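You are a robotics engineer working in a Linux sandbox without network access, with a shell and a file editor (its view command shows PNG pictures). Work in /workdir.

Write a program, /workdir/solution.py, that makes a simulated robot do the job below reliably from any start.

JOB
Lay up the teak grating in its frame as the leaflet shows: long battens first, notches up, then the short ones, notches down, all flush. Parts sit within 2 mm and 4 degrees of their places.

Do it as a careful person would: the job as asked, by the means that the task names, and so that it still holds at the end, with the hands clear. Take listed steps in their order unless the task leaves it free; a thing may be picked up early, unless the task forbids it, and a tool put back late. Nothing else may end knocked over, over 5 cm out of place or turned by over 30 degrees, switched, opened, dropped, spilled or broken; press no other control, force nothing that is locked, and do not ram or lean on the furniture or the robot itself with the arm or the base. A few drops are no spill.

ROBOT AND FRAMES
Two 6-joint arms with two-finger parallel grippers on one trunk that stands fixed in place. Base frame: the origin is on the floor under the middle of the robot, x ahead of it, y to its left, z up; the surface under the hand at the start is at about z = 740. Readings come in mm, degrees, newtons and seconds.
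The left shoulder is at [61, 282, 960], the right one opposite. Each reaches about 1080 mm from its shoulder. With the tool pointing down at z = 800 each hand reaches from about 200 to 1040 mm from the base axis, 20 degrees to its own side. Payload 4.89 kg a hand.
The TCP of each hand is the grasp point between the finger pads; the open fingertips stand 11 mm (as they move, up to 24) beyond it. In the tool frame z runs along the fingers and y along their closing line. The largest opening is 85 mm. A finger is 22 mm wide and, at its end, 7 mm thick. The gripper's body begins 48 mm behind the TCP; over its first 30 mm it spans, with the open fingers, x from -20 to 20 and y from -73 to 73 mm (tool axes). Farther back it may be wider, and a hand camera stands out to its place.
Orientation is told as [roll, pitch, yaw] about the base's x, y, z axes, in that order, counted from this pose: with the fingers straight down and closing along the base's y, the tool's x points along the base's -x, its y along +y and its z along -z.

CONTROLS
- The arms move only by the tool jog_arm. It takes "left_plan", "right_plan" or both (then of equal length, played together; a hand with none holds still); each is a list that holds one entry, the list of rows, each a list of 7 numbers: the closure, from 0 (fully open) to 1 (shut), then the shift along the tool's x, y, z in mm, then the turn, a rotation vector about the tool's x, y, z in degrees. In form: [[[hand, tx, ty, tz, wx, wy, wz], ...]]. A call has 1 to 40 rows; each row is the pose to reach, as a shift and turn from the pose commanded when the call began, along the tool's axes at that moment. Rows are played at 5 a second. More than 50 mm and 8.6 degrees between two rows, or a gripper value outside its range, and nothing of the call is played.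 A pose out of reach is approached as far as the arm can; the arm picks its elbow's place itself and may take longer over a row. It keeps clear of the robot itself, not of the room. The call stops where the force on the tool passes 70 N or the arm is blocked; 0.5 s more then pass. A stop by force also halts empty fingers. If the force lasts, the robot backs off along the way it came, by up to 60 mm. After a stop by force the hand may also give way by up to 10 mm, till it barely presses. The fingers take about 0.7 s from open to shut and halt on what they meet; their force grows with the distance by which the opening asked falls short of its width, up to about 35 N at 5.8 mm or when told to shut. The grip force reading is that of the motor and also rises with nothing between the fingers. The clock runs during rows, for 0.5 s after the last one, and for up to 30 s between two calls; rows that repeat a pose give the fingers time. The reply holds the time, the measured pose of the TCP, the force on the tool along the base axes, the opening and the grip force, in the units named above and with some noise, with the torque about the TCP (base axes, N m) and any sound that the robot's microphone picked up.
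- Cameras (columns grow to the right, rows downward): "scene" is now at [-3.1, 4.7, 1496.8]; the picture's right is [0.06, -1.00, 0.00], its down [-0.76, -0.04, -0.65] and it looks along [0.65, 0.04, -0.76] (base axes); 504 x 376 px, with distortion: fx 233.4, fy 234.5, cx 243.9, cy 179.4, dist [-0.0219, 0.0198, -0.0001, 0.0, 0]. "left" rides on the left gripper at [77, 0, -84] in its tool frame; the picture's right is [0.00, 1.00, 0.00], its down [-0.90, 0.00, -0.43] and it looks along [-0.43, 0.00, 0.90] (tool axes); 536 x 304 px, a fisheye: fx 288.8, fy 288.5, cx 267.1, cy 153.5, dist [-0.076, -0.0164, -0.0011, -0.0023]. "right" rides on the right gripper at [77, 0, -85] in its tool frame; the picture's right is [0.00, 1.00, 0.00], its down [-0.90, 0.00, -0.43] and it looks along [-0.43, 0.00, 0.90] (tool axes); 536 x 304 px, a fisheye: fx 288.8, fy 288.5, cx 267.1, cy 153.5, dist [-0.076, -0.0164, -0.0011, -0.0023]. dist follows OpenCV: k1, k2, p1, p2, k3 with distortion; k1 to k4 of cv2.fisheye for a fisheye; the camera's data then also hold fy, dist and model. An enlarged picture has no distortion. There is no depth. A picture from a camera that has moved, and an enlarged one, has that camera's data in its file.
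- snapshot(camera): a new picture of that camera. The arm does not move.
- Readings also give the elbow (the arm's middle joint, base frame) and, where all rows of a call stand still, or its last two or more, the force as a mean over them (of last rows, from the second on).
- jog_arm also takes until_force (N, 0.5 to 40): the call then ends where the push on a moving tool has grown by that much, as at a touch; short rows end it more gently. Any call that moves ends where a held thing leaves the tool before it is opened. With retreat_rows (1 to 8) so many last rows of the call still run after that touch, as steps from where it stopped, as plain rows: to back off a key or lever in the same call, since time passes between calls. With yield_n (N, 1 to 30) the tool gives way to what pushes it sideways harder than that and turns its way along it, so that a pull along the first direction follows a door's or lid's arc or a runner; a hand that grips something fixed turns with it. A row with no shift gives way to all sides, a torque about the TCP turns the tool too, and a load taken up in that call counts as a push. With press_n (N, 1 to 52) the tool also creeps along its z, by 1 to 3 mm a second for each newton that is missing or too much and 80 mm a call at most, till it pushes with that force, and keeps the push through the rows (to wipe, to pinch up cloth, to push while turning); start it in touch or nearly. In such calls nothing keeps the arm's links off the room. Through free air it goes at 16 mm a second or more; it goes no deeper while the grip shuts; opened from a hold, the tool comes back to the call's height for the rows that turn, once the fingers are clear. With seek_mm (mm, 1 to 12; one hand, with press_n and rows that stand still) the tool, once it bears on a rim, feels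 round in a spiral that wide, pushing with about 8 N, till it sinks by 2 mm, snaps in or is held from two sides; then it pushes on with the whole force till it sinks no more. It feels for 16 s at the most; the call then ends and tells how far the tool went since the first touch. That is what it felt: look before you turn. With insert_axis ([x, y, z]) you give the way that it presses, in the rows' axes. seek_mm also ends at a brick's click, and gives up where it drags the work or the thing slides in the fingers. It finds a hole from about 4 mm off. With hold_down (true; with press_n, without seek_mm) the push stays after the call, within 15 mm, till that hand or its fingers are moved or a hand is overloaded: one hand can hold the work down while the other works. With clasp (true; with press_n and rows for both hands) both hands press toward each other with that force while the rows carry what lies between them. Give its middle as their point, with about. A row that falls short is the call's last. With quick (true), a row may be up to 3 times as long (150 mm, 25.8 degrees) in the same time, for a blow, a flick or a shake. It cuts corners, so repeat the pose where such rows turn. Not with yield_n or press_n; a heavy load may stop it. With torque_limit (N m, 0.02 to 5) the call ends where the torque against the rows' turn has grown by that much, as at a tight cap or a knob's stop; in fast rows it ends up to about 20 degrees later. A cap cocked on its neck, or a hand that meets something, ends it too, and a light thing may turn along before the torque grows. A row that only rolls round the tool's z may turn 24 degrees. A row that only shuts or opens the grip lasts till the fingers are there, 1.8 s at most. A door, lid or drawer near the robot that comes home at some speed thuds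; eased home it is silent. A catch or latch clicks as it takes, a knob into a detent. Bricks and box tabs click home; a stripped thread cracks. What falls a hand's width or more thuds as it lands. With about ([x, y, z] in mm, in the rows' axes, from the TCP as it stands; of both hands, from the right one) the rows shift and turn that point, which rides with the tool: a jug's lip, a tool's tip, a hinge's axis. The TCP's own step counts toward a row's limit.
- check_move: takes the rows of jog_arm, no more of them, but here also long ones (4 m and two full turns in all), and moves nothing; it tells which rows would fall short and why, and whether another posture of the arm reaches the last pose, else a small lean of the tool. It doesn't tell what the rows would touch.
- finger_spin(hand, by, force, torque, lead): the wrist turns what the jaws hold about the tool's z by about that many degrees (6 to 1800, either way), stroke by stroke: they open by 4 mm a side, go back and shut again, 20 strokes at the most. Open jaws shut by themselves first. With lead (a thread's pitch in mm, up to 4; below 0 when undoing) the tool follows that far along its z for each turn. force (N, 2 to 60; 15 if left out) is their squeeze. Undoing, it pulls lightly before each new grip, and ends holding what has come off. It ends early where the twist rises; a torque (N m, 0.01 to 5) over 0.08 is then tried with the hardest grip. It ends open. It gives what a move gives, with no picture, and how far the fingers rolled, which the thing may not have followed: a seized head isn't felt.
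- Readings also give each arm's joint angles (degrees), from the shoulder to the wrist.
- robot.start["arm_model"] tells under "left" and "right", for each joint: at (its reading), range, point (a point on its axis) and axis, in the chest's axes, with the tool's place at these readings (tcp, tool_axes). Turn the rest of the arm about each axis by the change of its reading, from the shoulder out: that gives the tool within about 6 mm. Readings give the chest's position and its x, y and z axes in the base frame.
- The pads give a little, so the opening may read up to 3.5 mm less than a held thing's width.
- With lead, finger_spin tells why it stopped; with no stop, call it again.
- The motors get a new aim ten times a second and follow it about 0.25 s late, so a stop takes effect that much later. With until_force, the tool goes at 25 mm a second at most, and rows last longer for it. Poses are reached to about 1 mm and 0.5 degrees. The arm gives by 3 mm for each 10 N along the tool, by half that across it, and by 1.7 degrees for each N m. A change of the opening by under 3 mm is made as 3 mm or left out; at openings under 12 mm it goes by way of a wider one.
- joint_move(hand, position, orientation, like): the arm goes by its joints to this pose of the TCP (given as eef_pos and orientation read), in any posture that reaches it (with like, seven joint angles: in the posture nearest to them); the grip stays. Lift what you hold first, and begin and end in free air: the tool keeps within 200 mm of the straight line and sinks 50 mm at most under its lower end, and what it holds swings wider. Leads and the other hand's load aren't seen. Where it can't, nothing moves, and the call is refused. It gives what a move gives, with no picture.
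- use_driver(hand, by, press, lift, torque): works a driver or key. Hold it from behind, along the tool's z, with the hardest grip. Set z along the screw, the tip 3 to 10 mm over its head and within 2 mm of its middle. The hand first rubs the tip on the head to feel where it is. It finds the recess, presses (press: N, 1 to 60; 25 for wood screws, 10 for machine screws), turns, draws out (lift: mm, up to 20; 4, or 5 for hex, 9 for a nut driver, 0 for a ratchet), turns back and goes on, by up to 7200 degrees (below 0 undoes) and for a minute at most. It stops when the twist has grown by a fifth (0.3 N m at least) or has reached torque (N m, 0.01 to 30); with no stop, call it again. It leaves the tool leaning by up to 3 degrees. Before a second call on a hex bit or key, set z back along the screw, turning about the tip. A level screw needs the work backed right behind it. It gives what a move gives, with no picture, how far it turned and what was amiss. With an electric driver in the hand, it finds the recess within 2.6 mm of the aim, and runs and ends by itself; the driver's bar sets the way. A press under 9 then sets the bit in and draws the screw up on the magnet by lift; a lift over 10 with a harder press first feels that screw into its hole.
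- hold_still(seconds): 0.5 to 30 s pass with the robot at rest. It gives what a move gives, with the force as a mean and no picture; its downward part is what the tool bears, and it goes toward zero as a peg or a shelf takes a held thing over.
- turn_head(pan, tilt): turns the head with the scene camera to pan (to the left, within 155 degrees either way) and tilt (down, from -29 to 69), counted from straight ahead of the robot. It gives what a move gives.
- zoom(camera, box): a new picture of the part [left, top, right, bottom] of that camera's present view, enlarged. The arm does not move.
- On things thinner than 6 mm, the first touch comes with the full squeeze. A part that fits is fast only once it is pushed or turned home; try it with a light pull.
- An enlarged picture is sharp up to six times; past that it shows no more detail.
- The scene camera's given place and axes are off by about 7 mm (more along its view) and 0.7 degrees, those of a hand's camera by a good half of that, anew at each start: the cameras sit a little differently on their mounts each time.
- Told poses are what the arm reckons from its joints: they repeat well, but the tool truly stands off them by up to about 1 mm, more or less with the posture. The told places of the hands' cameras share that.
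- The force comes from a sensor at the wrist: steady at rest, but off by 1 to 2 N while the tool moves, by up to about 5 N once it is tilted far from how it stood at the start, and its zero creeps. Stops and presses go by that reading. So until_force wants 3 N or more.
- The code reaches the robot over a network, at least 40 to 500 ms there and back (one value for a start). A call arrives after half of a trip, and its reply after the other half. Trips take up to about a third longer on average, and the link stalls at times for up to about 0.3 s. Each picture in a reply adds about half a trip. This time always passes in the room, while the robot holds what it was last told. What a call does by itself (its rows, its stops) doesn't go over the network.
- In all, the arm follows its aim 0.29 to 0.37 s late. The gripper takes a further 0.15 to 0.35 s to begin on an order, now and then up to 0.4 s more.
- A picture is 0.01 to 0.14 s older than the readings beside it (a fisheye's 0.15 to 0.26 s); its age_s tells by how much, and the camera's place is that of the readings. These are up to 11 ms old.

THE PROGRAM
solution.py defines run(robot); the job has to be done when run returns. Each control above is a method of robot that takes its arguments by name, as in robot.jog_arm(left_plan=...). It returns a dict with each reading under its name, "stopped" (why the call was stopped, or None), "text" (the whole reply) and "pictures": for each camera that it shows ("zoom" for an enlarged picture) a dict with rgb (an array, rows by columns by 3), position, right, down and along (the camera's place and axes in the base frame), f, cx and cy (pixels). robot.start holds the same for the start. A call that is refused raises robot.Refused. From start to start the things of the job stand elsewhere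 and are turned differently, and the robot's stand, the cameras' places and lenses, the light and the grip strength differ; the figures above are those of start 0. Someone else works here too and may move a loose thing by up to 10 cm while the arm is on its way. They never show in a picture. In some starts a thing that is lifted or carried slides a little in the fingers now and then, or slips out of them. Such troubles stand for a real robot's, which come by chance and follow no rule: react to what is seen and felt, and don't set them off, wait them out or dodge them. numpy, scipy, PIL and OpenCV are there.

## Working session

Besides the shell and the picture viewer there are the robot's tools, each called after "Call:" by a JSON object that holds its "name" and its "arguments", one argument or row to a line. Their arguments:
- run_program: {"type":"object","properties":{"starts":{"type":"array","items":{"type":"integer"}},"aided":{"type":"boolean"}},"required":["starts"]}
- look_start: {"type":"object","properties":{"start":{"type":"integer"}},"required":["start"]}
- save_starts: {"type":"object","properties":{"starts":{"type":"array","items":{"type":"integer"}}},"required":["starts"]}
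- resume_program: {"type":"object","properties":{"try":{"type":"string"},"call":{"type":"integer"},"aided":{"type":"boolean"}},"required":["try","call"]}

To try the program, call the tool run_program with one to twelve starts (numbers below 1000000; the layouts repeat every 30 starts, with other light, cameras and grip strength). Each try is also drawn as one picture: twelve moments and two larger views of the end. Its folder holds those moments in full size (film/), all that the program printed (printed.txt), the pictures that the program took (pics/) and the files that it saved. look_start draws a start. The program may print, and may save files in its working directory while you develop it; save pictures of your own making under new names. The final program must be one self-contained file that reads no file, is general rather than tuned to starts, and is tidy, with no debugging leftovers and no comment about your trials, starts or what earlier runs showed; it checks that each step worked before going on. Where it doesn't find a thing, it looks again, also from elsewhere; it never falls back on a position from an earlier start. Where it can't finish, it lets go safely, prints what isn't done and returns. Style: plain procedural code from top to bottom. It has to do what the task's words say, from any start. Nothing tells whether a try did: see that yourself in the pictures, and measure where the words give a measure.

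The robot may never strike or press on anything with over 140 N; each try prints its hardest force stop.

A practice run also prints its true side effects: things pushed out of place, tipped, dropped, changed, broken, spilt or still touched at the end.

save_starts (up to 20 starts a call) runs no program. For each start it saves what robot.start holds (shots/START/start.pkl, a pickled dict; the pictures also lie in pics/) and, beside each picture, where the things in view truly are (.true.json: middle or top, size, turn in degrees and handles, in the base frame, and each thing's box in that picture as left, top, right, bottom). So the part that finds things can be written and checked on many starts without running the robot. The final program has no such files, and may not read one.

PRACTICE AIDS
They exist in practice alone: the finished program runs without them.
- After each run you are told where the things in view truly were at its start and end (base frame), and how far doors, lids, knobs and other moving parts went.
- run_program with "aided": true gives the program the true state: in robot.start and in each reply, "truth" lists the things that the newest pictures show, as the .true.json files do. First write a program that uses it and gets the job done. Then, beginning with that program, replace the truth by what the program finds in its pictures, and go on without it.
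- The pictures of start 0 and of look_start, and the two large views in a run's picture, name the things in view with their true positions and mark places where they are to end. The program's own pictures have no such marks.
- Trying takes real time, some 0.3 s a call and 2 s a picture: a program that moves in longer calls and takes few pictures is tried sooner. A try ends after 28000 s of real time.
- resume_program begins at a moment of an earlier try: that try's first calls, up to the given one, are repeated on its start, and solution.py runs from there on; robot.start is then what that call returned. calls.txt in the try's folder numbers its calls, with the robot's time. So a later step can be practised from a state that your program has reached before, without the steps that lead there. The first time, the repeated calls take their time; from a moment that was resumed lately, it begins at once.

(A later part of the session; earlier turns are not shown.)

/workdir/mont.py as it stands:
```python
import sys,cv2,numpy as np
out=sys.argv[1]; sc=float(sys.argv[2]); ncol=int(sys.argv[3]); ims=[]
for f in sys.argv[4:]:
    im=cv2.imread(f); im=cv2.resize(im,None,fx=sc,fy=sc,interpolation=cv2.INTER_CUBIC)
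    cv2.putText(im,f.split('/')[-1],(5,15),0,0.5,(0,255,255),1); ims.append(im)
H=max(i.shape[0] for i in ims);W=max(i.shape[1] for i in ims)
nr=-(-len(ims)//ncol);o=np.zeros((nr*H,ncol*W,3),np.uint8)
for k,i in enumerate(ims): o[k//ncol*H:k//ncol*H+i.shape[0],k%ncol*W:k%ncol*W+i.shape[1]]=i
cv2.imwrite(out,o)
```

Call:
{"name": "run_program", "arguments": {
  "starts": [0]
}}

```text
start 0: the program ran to its end; ended at 126 s after 76 calls; force stops 0; side effects: none; picture: runs/005_start0/film.png
truly, at the start (base frame, mm): grating frame middle [655.0, 100.0, 754.0], turned -90.0 degrees; long batten middle [499.0, 426.0, 748.0], turned -101.0 degrees; long batten middle [624.0, 402.0, 748.0], turned -100.0 degrees; long batten middle [736.0, 454.0, 748.0], turned -85.0 degrees; long batten middle [787.0, 421.0, 748.0], turned 87.0 degrees; short batten middle [657.0, -97.0, 748.0], turned -6.0 degrees; short batten middle [721.0, -161.0, 748.0], turned 7.0 degrees; short batten middle [678.0, -216.0, 748.0], turned 0.0 degrees; short batten middle [642.0, -303.0, 748.0], turned -146.0 degrees; short batten middle [661.0, -434.0, 748.0], turned 168.0 degrees; leaflet middle [957.0, -231.0, 873.0], turned -90.0 degrees; leaflet middle [921.0, 400.0, 873.0], turned 90.0 degrees
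truly, at the end (base frame, mm): grating frame middle [655.0, 100.0, 754.0], turned -90.0 degrees; long batten middle [499.0, 426.0, 748.0], turned -101.0 degrees; long batten middle [624.0, 402.0, 748.0], turned -100.0 degrees; long batten middle [736.0, 454.0, 748.0], turned -85.0 degrees; long batten middle [787.0, 421.0, 748.0], turned 87.0 degrees; short batten middle [657.0, -97.0, 748.0], turned -6.0 degrees; short batten middle [721.0, -161.0, 748.0], turned 7.0 degrees; short batten middle [678.0, -216.0, 748.0], turned 0.0 degrees; short batten middle [642.0, -303.0, 748.0], turned -146.0 degrees; short batten middle [661.0, -434.0, 748.0], turned 168.0 degrees; leaflet middle [957.0, -231.0, 873.0], turned -90.0 degrees; leaflet middle [921.0, 400.0, 873.0], turned 90.0 degrees; winch pawl middle [1045.0, 165.0, 750.0], turned -90.0 degrees; winch pawl middle [1045.0, 34.0, 750.0], turned 90.0 degrees
x1 from-1 cmd 1.0 [654.6, 101.5, 850.0] [0.0, 0.1, -0.2] [16.7, 33.9, 0.0, 90.3, 124.1, 89.9, 16.5] 
ax1 from-1 cmd 1.2 [654.6, 101.5, 849.8] [0.0, 0.1, -0.2] [16.7, 34.0, 0.0, 90.3, 124.1, 89.9, 16.5] 
ax1 from-1 cmd 1.4 [654.8, 101.4, 849.7] [0.0, 0.2, -0.2] [16.7, 34.0, 0.0, 90.2, 124.1, 89.9, 16.5] 
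ax1 from-1 cmd 1.6 [654.9, 101.7, 849.8] [0.0, 0.2, -0.2] [16.7, 34.0, 0.0, 90.2, 124.1, 89.9, 16.4] 
back [654.8, 100.7, 849.6] [0.0, 0.2, -0.2] [16.7, 34.1, 0.0, 90.1, 124.0, 89.9, 16.5] 
slow yaw 0.1 [654.8, 100.6, 849.6] [0.0, 0.2, 0.1] [16.8, 34.1, 0.0, 90.1, 124.0, 89.9, 16.8] 
slow yaw 0.2 [654.8, 100.5, 849.6] [0.0, 0.2, 0.1] [16.8, 34.1, 0.0, 90.1, 124.0, 89.9, 16.8] 
slow yaw 0.3 [654.7, 100.4, 849.6] [-0.1, 0.2, -0.2] [16.8, 34.1, 0.0, 90.1, 124.0, 89.9, 16.5] 
slow yaw 0.4 [654.7, 100.3, 849.6] [-0.1, 0.2, -0.3] [16.8, 34.1, 0.0, 90.1, 124.0, 89.9, 16.4] 
slow yaw 0.5 [654.7, 100.2, 849.7] [-0.1, 0.2, -0.6] [16.8, 34.1, 0.0, 90.1, 124.0, 89.9, 16.2] 
slow yaw 0.6 [654.6, 100.2, 849.7] [-0.1, 0.2, -0.7] [16.8, 34.1, 0.0, 90.1, 124.0, 89.9, 16.1] 
slow yaw 0.7 [654.6, 100.1, 849.7] [-0.1, 0.2, -0.6] [16.8, 34.1, 0.0, 90.1, 124.0, 89.9, 16.2] 
slow yaw 0.8 [654.8, 100.1, 849.8] [-0.1, 0.2, -0.9] [16.8, 34.1, 0.0, 90.1, 124.0, 89.8, 15.9] 
back [654.8, 100.0, 849.8] [-0.1, 0.2, 0.0] [16.8, 34.1, 0.0, 90.1, 124.0, 89.8, 16.8] 
z trip yaw 0.1 [654.8, 100.5, 849.7] [-0.1, 0.2, 0.0] [16.7, 34.1, 0.0, 90.1, 124.0, 89.8, 16.8] 
z trip yaw 0.2 [654.8, 100.6, 849.8] [-0.1, 0.2, 0.1] [16.7, 34.0, 0.0, 90.1, 124.0, 89.8, 16.8] 
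z trip yaw 0.3 [654.7, 100.5, 849.8] [-0.1, 0.2, 0.1] [16.7, 34.0, 0.0, 90.1, 124.0, 89.8, 16.8] 
z trip yaw 0.4 [654.6, 100.5, 849.9] [-0.1, 0.1, -0.5] [16.8, 34.0, 0.0, 90.2, 124.1, 89.8, 16.3] 
z trip yaw 0.5 [654.9, 100.5, 850.1] [-0.1, 0.1, -0.5] [16.7, 34.0, 0.0, 90.1, 124.1, 89.8, 16.3] 
z trip yaw 0.6 [654.7, 100.5, 850.1] [-0.1, 0.1, -0.5] [16.7, 34.0, 0.0, 90.2, 124.1, 89.8, 16.3] 
z trip yaw 0.7 [654.8, 100.5, 850.1] [-0.1, 0.1, -0.4] [16.7, 34.0, 0.0, 90.2, 124.1, 89.8, 16.3] 
z trip yaw 0.8 [654.9, 100.4, 850.2] [-0.1, 0.1, -0.4] [16.8, 34.0, 0.0, 90.1, 124.1, 89.8, 16.3] 
hold [654.8, 100.5, 850.3] [-0.1, 0.1, -0.5] [16.8, 34.0, 0.0, 90.2, 124.1, 89.8, 16.3] 
hold [654.8, 100.5, 850.3] [-0.1, 0.1, -0.5] [16.8, 34.0, 0.0, 90.2, 124.1, 89.8, 16.3] 
hold [654.8, 100.5, 850.3] [-0.1, 0.1, -0.5] [16.8, 34.0, 0.0, 90.2, 124.1, 89.8, 16.3] 
hold [654.8, 100.5, 850.3] [-0.1, 0.1, -0.4] [16.8, 34.0, 0.0, 90.2, 124.1, 89.8, 16.3]
```

```bash
cd /workdir; cat runs/005_start0/printed.txt
```

```text
at [654.8, 99.8, 849.7] [0.3, 0.0, 0.0] [16.9, 34.1, 0.0, 90.1, 124.1, 90.3, 16.9] 
ax5 from1 cmd 0.1 [654.7, 100.0, 849.8] [0.0, 0.1, -0.1] [16.8, 34.0, 0.0, 90.1, 124.1, 90.0, 16.7] 
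ax5 from1 cmd 0.2 [654.7, 100.0, 849.8] [0.0, 0.1, -0.2] [16.8, 34.0, 0.0, 90.1, 124.1, 90.0, 16.7] 
ax5 from1 cmd 0.3 [654.7, 99.9, 849.8] [0.0, 0.1, -0.2] [16.8, 34.0, 0.0, 90.1, 124.1, 90.0, 16.6] 
ax5 from1 cmd 0.4 [654.7, 99.9, 849.8] [0.0, 0.1, -0.4] [16.8, 34.0, 0.0, 90.1, 124.1, 90.0, 16.4] 
ax5 from1 cmd 0.5 [654.6, 99.8, 849.8] [0.0, 0.1, -0.5] [16.8, 34.0, 0.0, 90.1, 124.1, 90.0, 16.3] 
ax5 from1 cmd 0.6 [654.6, 99.8, 849.8] [0.0, 0.1, -0.5] [16.8, 34.0, 0.0, 90.1, 124.1, 90.0, 16.3] 
ax5 from1 cmd 0.7 [655.3, 100.2, 849.7] [0.0, 0.1, -0.7] [16.8, 34.1, 0.0, 90.0, 124.0, 90.0, 16.1] 
ax5 from1 cmd 0.8 [655.3, 100.1, 849.6] [0.0, 0.1, -1.0] [16.8, 34.1, 0.0, 90.0, 124.0, 89.9, 15.8] 
back [655.3, 100.2, 849.5] [0.0, 0.1, 0.1] [16.8, 34.1, 0.0, 90.0, 124.0, 89.9, 16.9] 
ax5 from-1 cmd 0.1 [655.2, 100.1, 849.5] [0.0, 0.1, 0.1] [16.8, 34.1, 0.0, 90.0, 124.0, 89.9, 16.9] 
ax5 from-1 cmd 0.2 [655.2, 100.1, 849.5] [0.0, 0.1, -0.1] [16.8, 34.1, 0.0, 90.0, 124.0, 89.9, 16.7] 
ax5 from-1 cmd 0.3 [655.2, 100.1, 849.5] [0.0, 0.1, -0.1] [16.8, 34.1, 0.0, 90.0, 124.0, 89.9, 16.7] 
ax5 from-1 cmd 0.4 [655.1, 100.0, 849.5] [0.0, 0.2, -0.2] [16.8, 34.1, 0.0, 90.0, 124.0, 89.9, 16.6] 
ax5 from-1 cmd 0.5 [655.1, 100.0, 849.5] [0.0, 0.2, -0.5] [16.8, 34.1, 0.0, 90.0, 124.0, 89.9, 16.3] 
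ax5 from-1 cmd 0.6 [655.1, 100.0, 849.5] [0.0, 0.2, -0.4] [16.8, 34.1, 0.0, 90.0, 124.0, 89.9, 16.5] 
ax5 from-1 cmd 0.7 [655.3, 100.9, 849.6] [0.0, 0.2, -0.5] [16.7, 34.1, 0.0, 90.1, 124.0, 89.9, 16.2] 
ax5 from-1 cmd 0.8 [655.2, 100.6, 849.6] [0.0, 0.2, -0.7] [16.7, 34.1, 0.0, 90.1, 124.0, 89.9, 16.0] 
back [655.2, 100.6, 849.6] [0.0, 0.2, -0.2] [16.7, 34.1, 0.0, 90.1, 124.0, 89.9, 16.6] 
ax0 from1 cmd 0.2 [654.7, 100.8, 849.5] [0.0, 0.2, -0.2] [16.7, 34.0, 0.0, 90.2, 124.1, 89.9, 16.5] 
ax0 from1 cmd 0.4 [654.7, 100.8, 849.5] [0.0, 0.2, -0.2] [16.7, 34.0, 0.0, 90.2, 124.0, 89.9, 16.5] 
ax0 from1 cmd 0.6 [654.4, 100.8, 849.6] [0.0, 0.2, -0.2] [16.8, 34.0, 0.0, 90.2, 124.1, 89.9, 16.5] 
ax0 from1 cmd 0.8 [654.4, 100.8, 849.8] [0.0, 0.2, -0.2] [16.8, 34.0, 0.0, 90.2, 124.0, 89.9, 16.5] 
ax0 from1 cmd 1.0 [653.8, 100.9, 849.6] [0.0, 0.2, -0.2] [16.8, 33.9, 0.0, 90.3, 124.1, 89.9, 16.6] 
ax0 from1 cmd 1.2 [653.7, 100.9, 849.8] [0.0, 0.2, -0.2] [16.8, 33.9, 0.0, 90.3, 124.1, 89.9, 16.6] 
ax0 from1 cmd 1.4 [653.5, 101.0, 849.6] [0.0, 0.2, -0.2] [16.8, 33.9, 0.0, 90.3, 124.1, 89.9, 16.6] 
ax0 from1 cmd 1.6 [653.4, 100.0, 849.5] [0.0, 0.2, -0.2] [16.8, 34.0, 0.0, 90.3, 124.1, 89.9, 16.6] 
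back [655.1, 100.0, 849.6] [0.0, 0.2, -0.2] [16.8, 34.1, 0.0, 90.0, 124.0, 89.9, 16.6] 
ax0 from-1 cmd 0.2 [655.2, 100.1, 850.0] [0.0, 0.2, -0.2] [16.8, 34.1, 0.0, 90.0, 124.0, 89.9, 16.6] 
ax0 from-1 cmd 0.4 [655.3, 100.0, 850.1] [0.0, 0.2, -0.2] [16.8, 34.1, 0.0, 90.0, 123.9, 89.9, 16.6] 
ax0 from-1 cmd 0.6 [654.3, 100.0, 850.4] [0.0, 0.1, -0.2] [16.8, 34.0, 0.0, 90.1, 124.0, 89.9, 16.6] 
ax0 from-1 cmd 0.8 [654.4, 100.9, 849.5] [0.0, 0.1, -0.2] [16.7, 34.0, 0.0, 90.2, 124.1, 89.9, 16.5] 
ax0 from-1 cmd 1.0 [653.9, 100.7, 849.9] [0.0, 0.1, -0.2] [16.8, 33.9, 0.0, 90.3, 124.1, 89.9, 16.6] 
ax0 from-1 cmd 1.2 [654.2, 100.0, 850.3] [0.0, 0.1, -0.2] [16.8, 34.0, 0.0, 90.2, 124.0, 89.9, 16.6] 
ax0 from-1 cmd 1.4 [653.2, 100.0, 850.2] [0.0, 0.1, -0.2] [16.8, 33.9, 0.0, 90.3, 124.1, 89.9, 16.6] 
ax0 from-1 cmd 1.6 [653.1, 100.0, 850.1] [0.0, 0.1, -0.2] [16.9, 33.9, 0.0, 90.3, 124.1, 89.9, 16.6] 
back [655.0, 100.1, 849.8] [0.0, 0.2, -0.2] [16.8, 34.1, 0.0, 90.0, 123.9, 89.9, 16.6] 
ax1 from1 cmd 0.2 [655.4, 100.9, 849.6] [0.0, 0.2, -0.2] [16.7, 34.1, 0.0, 90.1, 124.0, 89.9, 16.5] 
ax1 from1 cmd 0.4 [655.3, 101.0, 849.7] [0.0, 0.2, -0.2] [16.7, 34.0, 0.0, 90.1, 124.0, 89.9, 16.5] 
ax1 from1 cmd 0.6 [655.3, 101.2, 849.7] [0.0, 0.2, -0.2] [16.7, 34.0, 0.0, 90.1, 124.0, 89.9, 16.5] 
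ax1 from1 cmd 0.8 [655.2, 101.3, 849.6] [0.0, 0.2, -0.2] [16.7, 34.0, 0.0, 90.1, 124.0, 89.9, 16.5] 
ax1 from1 cmd 1.0 [655.0, 101.3, 849.8] [0.0, 0.2, -0.2] [16.7, 34.0, 0.0, 90.2, 124.0, 89.9, 16.5] 
ax1 from1 cmd 1.2 [654.7, 101.8, 849.8] [0.0, 0.2, -0.2] [16.7, 34.0, 0.0, 90.2, 124.0, 89.9, 16.5] 
ax1 from1 cmd 1.4 [654.6, 101.7, 849.7] [0.0, 0.2, -0.2] [16.7, 34.0, 0.0, 90.2, 124.0, 89.9, 16.5] 
ax1 from1 cmd 1.6 [654.3, 102.0, 849.8] [0.0, 0.2, -0.2] [16.7, 33.9, 0.0, 90.3, 124.1, 89.9, 16.5] 
back [654.4, 100.4, 850.2] [0.0, 0.2, -0.2] [16.8, 34.0, 0.0, 90.1, 124.0, 89.9, 16.6] 
ax1 from-1 cmd 0.2 [654.6, 100.2, 850.2] [0.0, 0.2, -0.2] [16.8, 34.0, 0.0, 90.1, 124.0, 89.9, 16.6] 
ax1 from-1 cmd 0.4 [654.8, 100.5, 850.3] [0.0, 0.2, -0.2] [16.8, 34.0, 0.0, 90.1, 124.0, 89.9, 16.5] 
ax1 from-1 cmd 0.6 [655.3, 100.7, 850.4] [0.0, 0.2, -0.2] [16.7, 34.0, 0.0, 90.0, 123.9, 89.9, 16.5] 
ax1 from-1 cmd 0.8 [655.4, 101.0, 850.1] [0.0, 0.2, -0.2] [16.7, 34.1, 0.0, 90.1, 124.0, 89.9, 16.5] 
ax1 from-1 cmd 1.0 [654.6, 101.5, 850.0] [0.0, 0.1, -0.2] [16.7, 33.9, 0.0, 90.3, 124.1, 89.9, 16.5] 
ax1 from-1 cmd 1.2 [654.6, 101.5, 849.8] [0.0, 0.1, -0.2] [16.7, 34.0, 0.0, 90.3, 124.1, 89.9, 16.5] 
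ax1 from-1 cmd 1.4 [654.8, 101.4, 849.7] [0.0, 0.2, -0.2] [16.7, 34.0, 0.0, 90.2, 124.1, 89.9, 16.5] 
ax1 from-1 cmd 1.6 [654.9, 101.7, 849.8] [0.0, 0.2, -0.2] [16.7, 34.0, 0.0, 90.2, 124.1, 89.9, 16.4] 
back [654.8, 100.7, 849.6] [0.0, 0.2, -0.2] [16.7, 34.1, 0.0, 90.1, 124.0, 89.9, 16.5] 
slow yaw 0.1 [654.8, 100.6, 849.6] [0.0, 0.2, 0.1] [16.8, 34.1, 0.0, 90.1, 124.0, 89.9, 16.8] 
slow yaw 0.2 [654.8, 100.5, 849.6] [0.0, 0.2, 0.1] [16.8, 34.1, 0.0, 90.1, 124.0, 89.9, 16.8] 
slow yaw 0.3 [654.7, 100.4, 849.6] [-0.1, 0.2, -0.2] [16.8, 34.1, 0.0, 90.1, 124.0, 89.9, 16.5] 
slow yaw 0.4 [654.7, 100.3, 849.6] [-0.1, 0.2, -0.3] [16.8, 34.1, 0.0, 90.1, 124.0, 89.9, 16.4] 
slow yaw 0.5 [654.7, 100.2, 849.7] [-0.1, 0.2, -0.6] [16.8, 34.1, 0.0, 90.1, 124.0, 89.9, 16.2] 
slow yaw 0.6 [654.6, 100.2, 849.7] [-0.1, 0.2, -0.7] [16.8, 34.1, 0.0, 90.1, 124.0, 89.9, 16.1] 
slow yaw 0.7 [654.6, 100.1, 849.7] [-0.1, 0.2, -0.6] [16.8, 34.1, 0.0, 90.1, 124.0, 89.9, 16.2] 
slow yaw 0.8 [654.8, 100.1, 849.8] [-0.1, 0.2, -0.9] [16.8, 34.1, 0.0, 90.1, 124.0, 89.8, 15.9] 
back [654.8, 100.0, 849.8] [-0.1, 0.2, 0.0] [16.8, 34.1, 0.0, 90.1, 124.0, 89.8, 16.8] 
z trip yaw 0.1 [654.8, 100.5, 849.7] [-0.1, 0.2, 0.0] [16.7, 34.1, 0.0, 90.1, 124.0, 89.8, 16.8] 
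z trip yaw 0.2 [654.8, 100.6, 849.8] [-0.1, 0.2, 0.1] [16.7, 34.0, 0.0, 90.1, 124.0, 89.8, 16.8] 
z trip yaw 0.3 [654.7, 100.5, 849.8] [-0.1, 0.2, 0.1] [16.7, 34.0, 0.0, 90.1, 124.0, 89.8, 16.8] 
z trip yaw 0.4 [654.6, 100.5, 849.9] [-0.1, 0.1, -0.5] [16.8, 34.0, 0.0, 90.2, 124.1, 89.8, 16.3] 
z trip yaw 0.5 [654.9, 100.5, 850.1] [-0.1, 0.1, -0.5] [16.7, 34.0, 0.0, 90.1, 124.1, 89.8, 16.3] 
z trip yaw 0.6 [654.7, 100.5, 850.1] [-0.1, 0.1, -0.5] [16.7, 34.0, 0.0, 90.2, 124.1, 89.8, 16.3] 
z trip yaw 0.7 [654.8, 100.5, 850.1] [-0.1, 0.1, -0.4] [16.7, 34.0, 0.0, 90.2, 124.1, 89.8, 16.3] 
z trip yaw 0.8 [654.9, 100.4, 850.2] [-0.1, 0.1, -0.4] [16.8, 34.0, 0.0, 90.1, 124.1, 89.8, 16.3] 
hold [654.8, 100.5, 850.3] [-0.1, 0.1, -0.5] [16.8, 34.0, 0.0, 90.2, 124.1, 89.8, 16.3] 
hold [654.8, 100.5, 850.3] [-0.1, 0.1, -0.5] [16.8, 34.0, 0.0, 90.2, 124.1, 89.8, 16.3] 
hold [654.8, 100.5, 850.3] [-0.1, 0.1, -0.5] [16.8, 34.0, 0.0, 90.2, 124.1, 89.8, 16.3] 
hold [654.8, 100.5, 850.3] [-0.1, 0.1, -0.4] [16.8, 34.0, 0.0, 90.2, 124.1, 89.8, 16.3] 
```

```bash
cd /workdir; cat > geo.py <<'EOF'
import pickle,numpy as np,cv2
from scipy.spatial.transform import Rotation as Rot
from scipy.optimize import least_squares
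from scipy.ndimage import map_coordinates, gaussian_filter1d
log=pickle.load(open('log004.pkl','rb'))
pics=[list(r['pictures'].values())[0] for t,r in log]
def proj(p,X,mount):
    R=np.array([p['right'],p['down'],p['along']]).T
    U,_,V=np.linalg.svd(R);R=U@V
    t=p['position']+R@mount[:3];R=R@Rot.from_rotvec(mount[3:],degrees=True).as_matrix()
    c=(X-t)@R
    if p.get('model')=='fisheye':
        r=np.hypot(c[:,0],c[:,1]);th=np.arctan2(r,c[:,2]);k=p['dist']
        d=th*(1+k[0]*th**2+k[1]*th**4+k[2]*th**6+k[3]*th**8)/np.maximum(r,1e-9)
        return np.c_[p['f']*d*c[:,0]+p['cx'],p['fy']*d*c[:,1]+p['cy']],t
    return np.c_[p['f']*c[:,0]/c[:,2]+p['cx'],p['f']*c[:,1]/c[:,2]+p['cy']],t
def outline(g):
    A,B,a,b,w,d=g
    E=[((-A,-B),(A,-B)),((A,-B),(A,B)),((A,B),(-A,B)),((-A,B),(-A,-B))]
    for s in (1,-1):
        prev=-a
        for c in (-80,-40,0,40,80):
            E+=[((prev,s*b),(c-w,s*b)),((c-w,s*b),(c-w,s*(b+d))),((c-w,s*(b+d)),(c+w,s*(b+d))),((c+w,s*(b+d)),(c+w,s*b))];prev=c+w
        E.append(((prev,s*b),(a,s*b)))
        prev=-b
        for c in (-60,-20,20,60):
            E+=[((s*a,prev),(s*a,c-w)),((s*a,c-w),(s*(a+d),c-w)),((s*(a+d),c-w),(s*(a+d),c+w)),((s*(a+d),c+w),(s*a,c+w))];prev=c+w
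        E.append(((s*a,prev),(s*a,b)))
    return np.array(E,float)
g0=np.array([138,118,112,92,8.4,12.4])
E0=outline(g0);idx=[];fr=[]
for i,e in enumerate(E0):
    L=np.linalg.norm(e[1]-e[0]);n=max(2,int(L/4))
    for s in np.linspace(2.5,L-2.5,n): idx.append(i);fr.append(s/L)
idx=np.array(idx);fr=np.array(fr)[:,None]
def pts(x,k):
    E=outline(x[9:15]);P=E[idx,0]*(1-fr)+E[idx,1]*fr;T=E[idx,1]-E[idx,0];T/=np.linalg.norm(T,axis=1)[:,None]
    R=Rot.from_euler('z',x[8],degrees=True).as_matrix()
    return np.c_[P,0*P[:,0]]@R.T+[x[6],x[7],765],np.c_[T,0*P[:,0]]@R.T
n=len(pics)
x=np.r_[np.zeros(6),655,100,-90,g0,np.zeros(6*(n//2)),0,0]
def mnt(x,k): return x[:6]+x[15+6*(k//2):21+6*(k//2)]
def off(x,k): return x[-2:] if k%2 else np.zeros(2)
for it,rng in enumerate([3.5,3,2,1.5,1,0.8,0.8]):
    obs=[]
    for k,p in enumerate(pics):
        X,T=pts(x,k);u,t=proj(p,X,mnt(x,k));u2,_=proj(p,X+T,mnt(x,k));u=u+off(x,k);u2=u2+off(x,k);tn=u2-u;sc=np.linalg.norm(tn,axis=1);tn/=sc[:,None];nr=np.c_[-tn[:,1],tn[:,0]]
        H,W=p['rgb'].shape[:2];ok=(u[:,0]>12)&(u[:,0]<W-12)&(u[:,1]>6)&(u[:,1]<H-6)&(((X-t)@p['along'])>30)
        I=np.where(ok)[0]
        if not len(I): obs.append((I,u[I],nr[I]));continue
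        R_=max(2,rng*np.median(sc[I]));s=np.arange(-R_-2,R_+2.01,0.25)
        Q=u[I,None,None]+s[None,:,None,None]*nr[I,None,None]+np.linspace(-1,1,5)[None,None,:,None]*(tn*sc[:,None])[I,None,None]
        v=np.stack([map_coordinates(p['rgb'][...,c].astype(float),[Q[...,1],Q[...,0]],order=1,mode='nearest').mean(2) for c in range(3)],-1)
        gm=np.linalg.norm(gaussian_filter1d(v,2.5,axis=1,order=1),axis=2)*4
        j=gm[:,8:-8].argmax(1)+8;r=np.arange(len(I));a,b,c=gm[r,j-1],gm[r,j],gm[r,j+1]
        good=(b>=a)&(b>=c)&(b>10);ds=s[j]+0.25*0.5*(a-c)/(a-2*b+c-1e-9)
        obs.append((I[good],(u[I]+ds[:,None]*nr[I])[good],nr[I][good]))
    def res(x,split=False):
        o=[]
        for k,p in enumerate(pics):
            I,m,nr=obs[k];X,_=pts(x,k);u,_=proj(p,X[I],mnt(x,k));o.append(((u+off(x,k)-m)*nr).sum(1))
        if split: return o
        r=np.concatenate(o);r=np.sign(r)*np.sqrt(np.log1p((r/(0.3*rng))**2))
        return np.r_[r,x[15:-2]/np.tile([.2,.2,.2,.03,.03,.03],n//2),(x[9:15]-g0)/(0.01 if it<3 else 10),x[-2:]/(0.01 if it<3 else 10)]
    x=least_squares(res,x,max_nfev=15).x
    print(it,np.round(x[:15],2),np.round(x[-2:],2),[round(float(np.median(abs(r))),2) if len(r) else None for r in res(x,True)])
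print(np.round(x[15:-2].reshape(-1,6),2))
out=[]
for k in (2,6,7,8,9,14):
    p=pics[k];im=cv2.resize(p['rgb'][...,::-1],None,fx=2,fy=2,interpolation=cv2.INTER_CUBIC)
    X,_=pts(x,k);u,_=proj(p,X,mnt(x,k));u=u+off(x,k)
    for q in u:
        if abs(q).max()<2000: cv2.circle(im,(int(q[0]*2+1),int(q[1]*2+1)),1,(0,255,0),-1)
    cv2.imwrite(f'view/g{k}.png',im)
EOF
time python3 geo.py; python3 mont.py view/a.png 0.85 2 view/g2.png view/g14.png view/g7.png view/g9.png
```

```text
0 [ 9.0000e-02 -5.0000e-01 -1.0500e+00 -3.4000e-01  4.0000e-01 -2.0000e-02
  6.5531e+02  9.8830e+01 -9.0180e+01  1.3799e+02  1.1799e+02  1.1201e+02
  9.2010e+01  8.3900e+00  1.2410e+01] [0.   0.01] [0.2, 1.3, 0.42, 0.58, 0.56, 0.58, 0.16, 0.84, 0.23, 0.7, 0.2, 0.41, 0.25, 0.38, 0.42, 0.48]
1 [ 9.0000e-02 -3.6000e-01 -9.9000e-01 -3.3000e-01  3.8000e-01 -4.0000e-02
  6.5542e+02  9.8630e+01 -9.0190e+01  1.3799e+02  1.1799e+02  1.1201e+02
  9.2010e+01  8.3900e+00  1.2410e+01] [0.01 0.01] [0.18, 1.34, 0.28, 2.11, 0.29, 0.63, 0.14, 0.94, 0.22, 0.76, 0.23, 0.37, 0.2, 0.44, 0.29, 0.4]
2 [ 8.0000e-02 -3.0000e-01 -1.0000e+00 -3.3000e-01  3.8000e-01 -4.0000e-02
  6.5546e+02  9.8650e+01 -9.0190e+01  1.3798e+02  1.1798e+02  1.1202e+02
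  9.2020e+01  8.3900e+00  1.2420e+01] [0.01 0.01] [0.15, 1.41, 0.19, 2.59, 0.23, 0.7, 0.14, 0.93, 0.18, 0.68, 0.23, 0.33, 0.16, 0.39, 0.27, 0.36]
3 [ 3.6000e-01 -1.8000e-01 -1.0400e+00 -3.1000e-01  3.7000e-01 -4.0000e-02
  6.5529e+02  9.8740e+01 -9.0180e+01  1.3792e+02  1.1788e+02  1.1216e+02
  9.2110e+01  8.3300e+00  1.2480e+01] [0.79 0.92] [0.17, 0.49, 0.2, 1.88, 0.17, 0.22, 0.13, 0.38, 0.19, 0.26, 0.28, 0.18, 0.25, 0.24, 0.19, 0.21]
4 [ 4.0000e-01 -1.6000e-01 -1.0300e+00 -3.1000e-01  3.8000e-01 -5.0000e-02
  6.5524e+02  9.8840e+01 -9.0170e+01  1.3789e+02  1.1785e+02  1.1215e+02
  9.2100e+01  8.3400e+00  1.2480e+01] [0.78 1.  ] [0.16, 0.54, 0.23, 1.34, 0.17, 0.21, 0.13, 0.28, 0.18, 0.22, 0.27, 0.16, 0.23, 0.26, 0.18, 0.19]
5 [ 3.9000e-01 -1.3000e-01 -1.0100e+00 -3.0000e-01  3.9000e-01 -6.0000e-02
  6.5527e+02  9.8850e+01 -9.0160e+01  1.3788e+02  1.1783e+02  1.1214e+02
  9.2090e+01  8.3400e+00  1.2480e+01] [0.77 0.97] [0.15, 0.58, 0.2, 1.64, 0.17, 0.18, 0.13, 0.24, 0.17, 0.18, 0.27, 0.14, 0.21, 0.27, 0.18, 0.19]
6 [ 3.9000e-01 -1.3000e-01 -1.0000e+00 -3.0000e-01  3.9000e-01 -6.0000e-02
  6.5528e+02  9.8850e+01 -9.0160e+01  1.3787e+02  1.1783e+02  1.1214e+02
  9.2090e+01  8.3400e+00  1.2480e+01] [0.77 0.97] [0.15, 0.57, 0.2, 1.61, 0.17, 0.18, 0.13, 0.24, 0.17, 0.18, 0.27, 0.14, 0.21, 0.29, 0.19, 0.19]
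[[ 0.02 -0.2   0.07 -0.05 -0.03 -0.04]
 [-0.05  0.25 -0.2  -0.07  0.01 -0.01]
 [ 0.22  0.01 -0.01  0.04  0.08  0.05]
 [-0.02 -0.05  0.42 -0.07 -0.07  0.03]
 [-0.13  0.36 -0.47  0.05 -0.08  0.04]
 [ 0.   -0.48 -0.09  0.08  0.01  0.1 ]
 [-0.15 -0.14  0.04  0.04  0.05 -0.2 ]
 [ 0.11  0.26  0.24 -0.01  0.03  0.03]]
real	0m21.800s
user	0m32.673s
sys	0m0.124s
```

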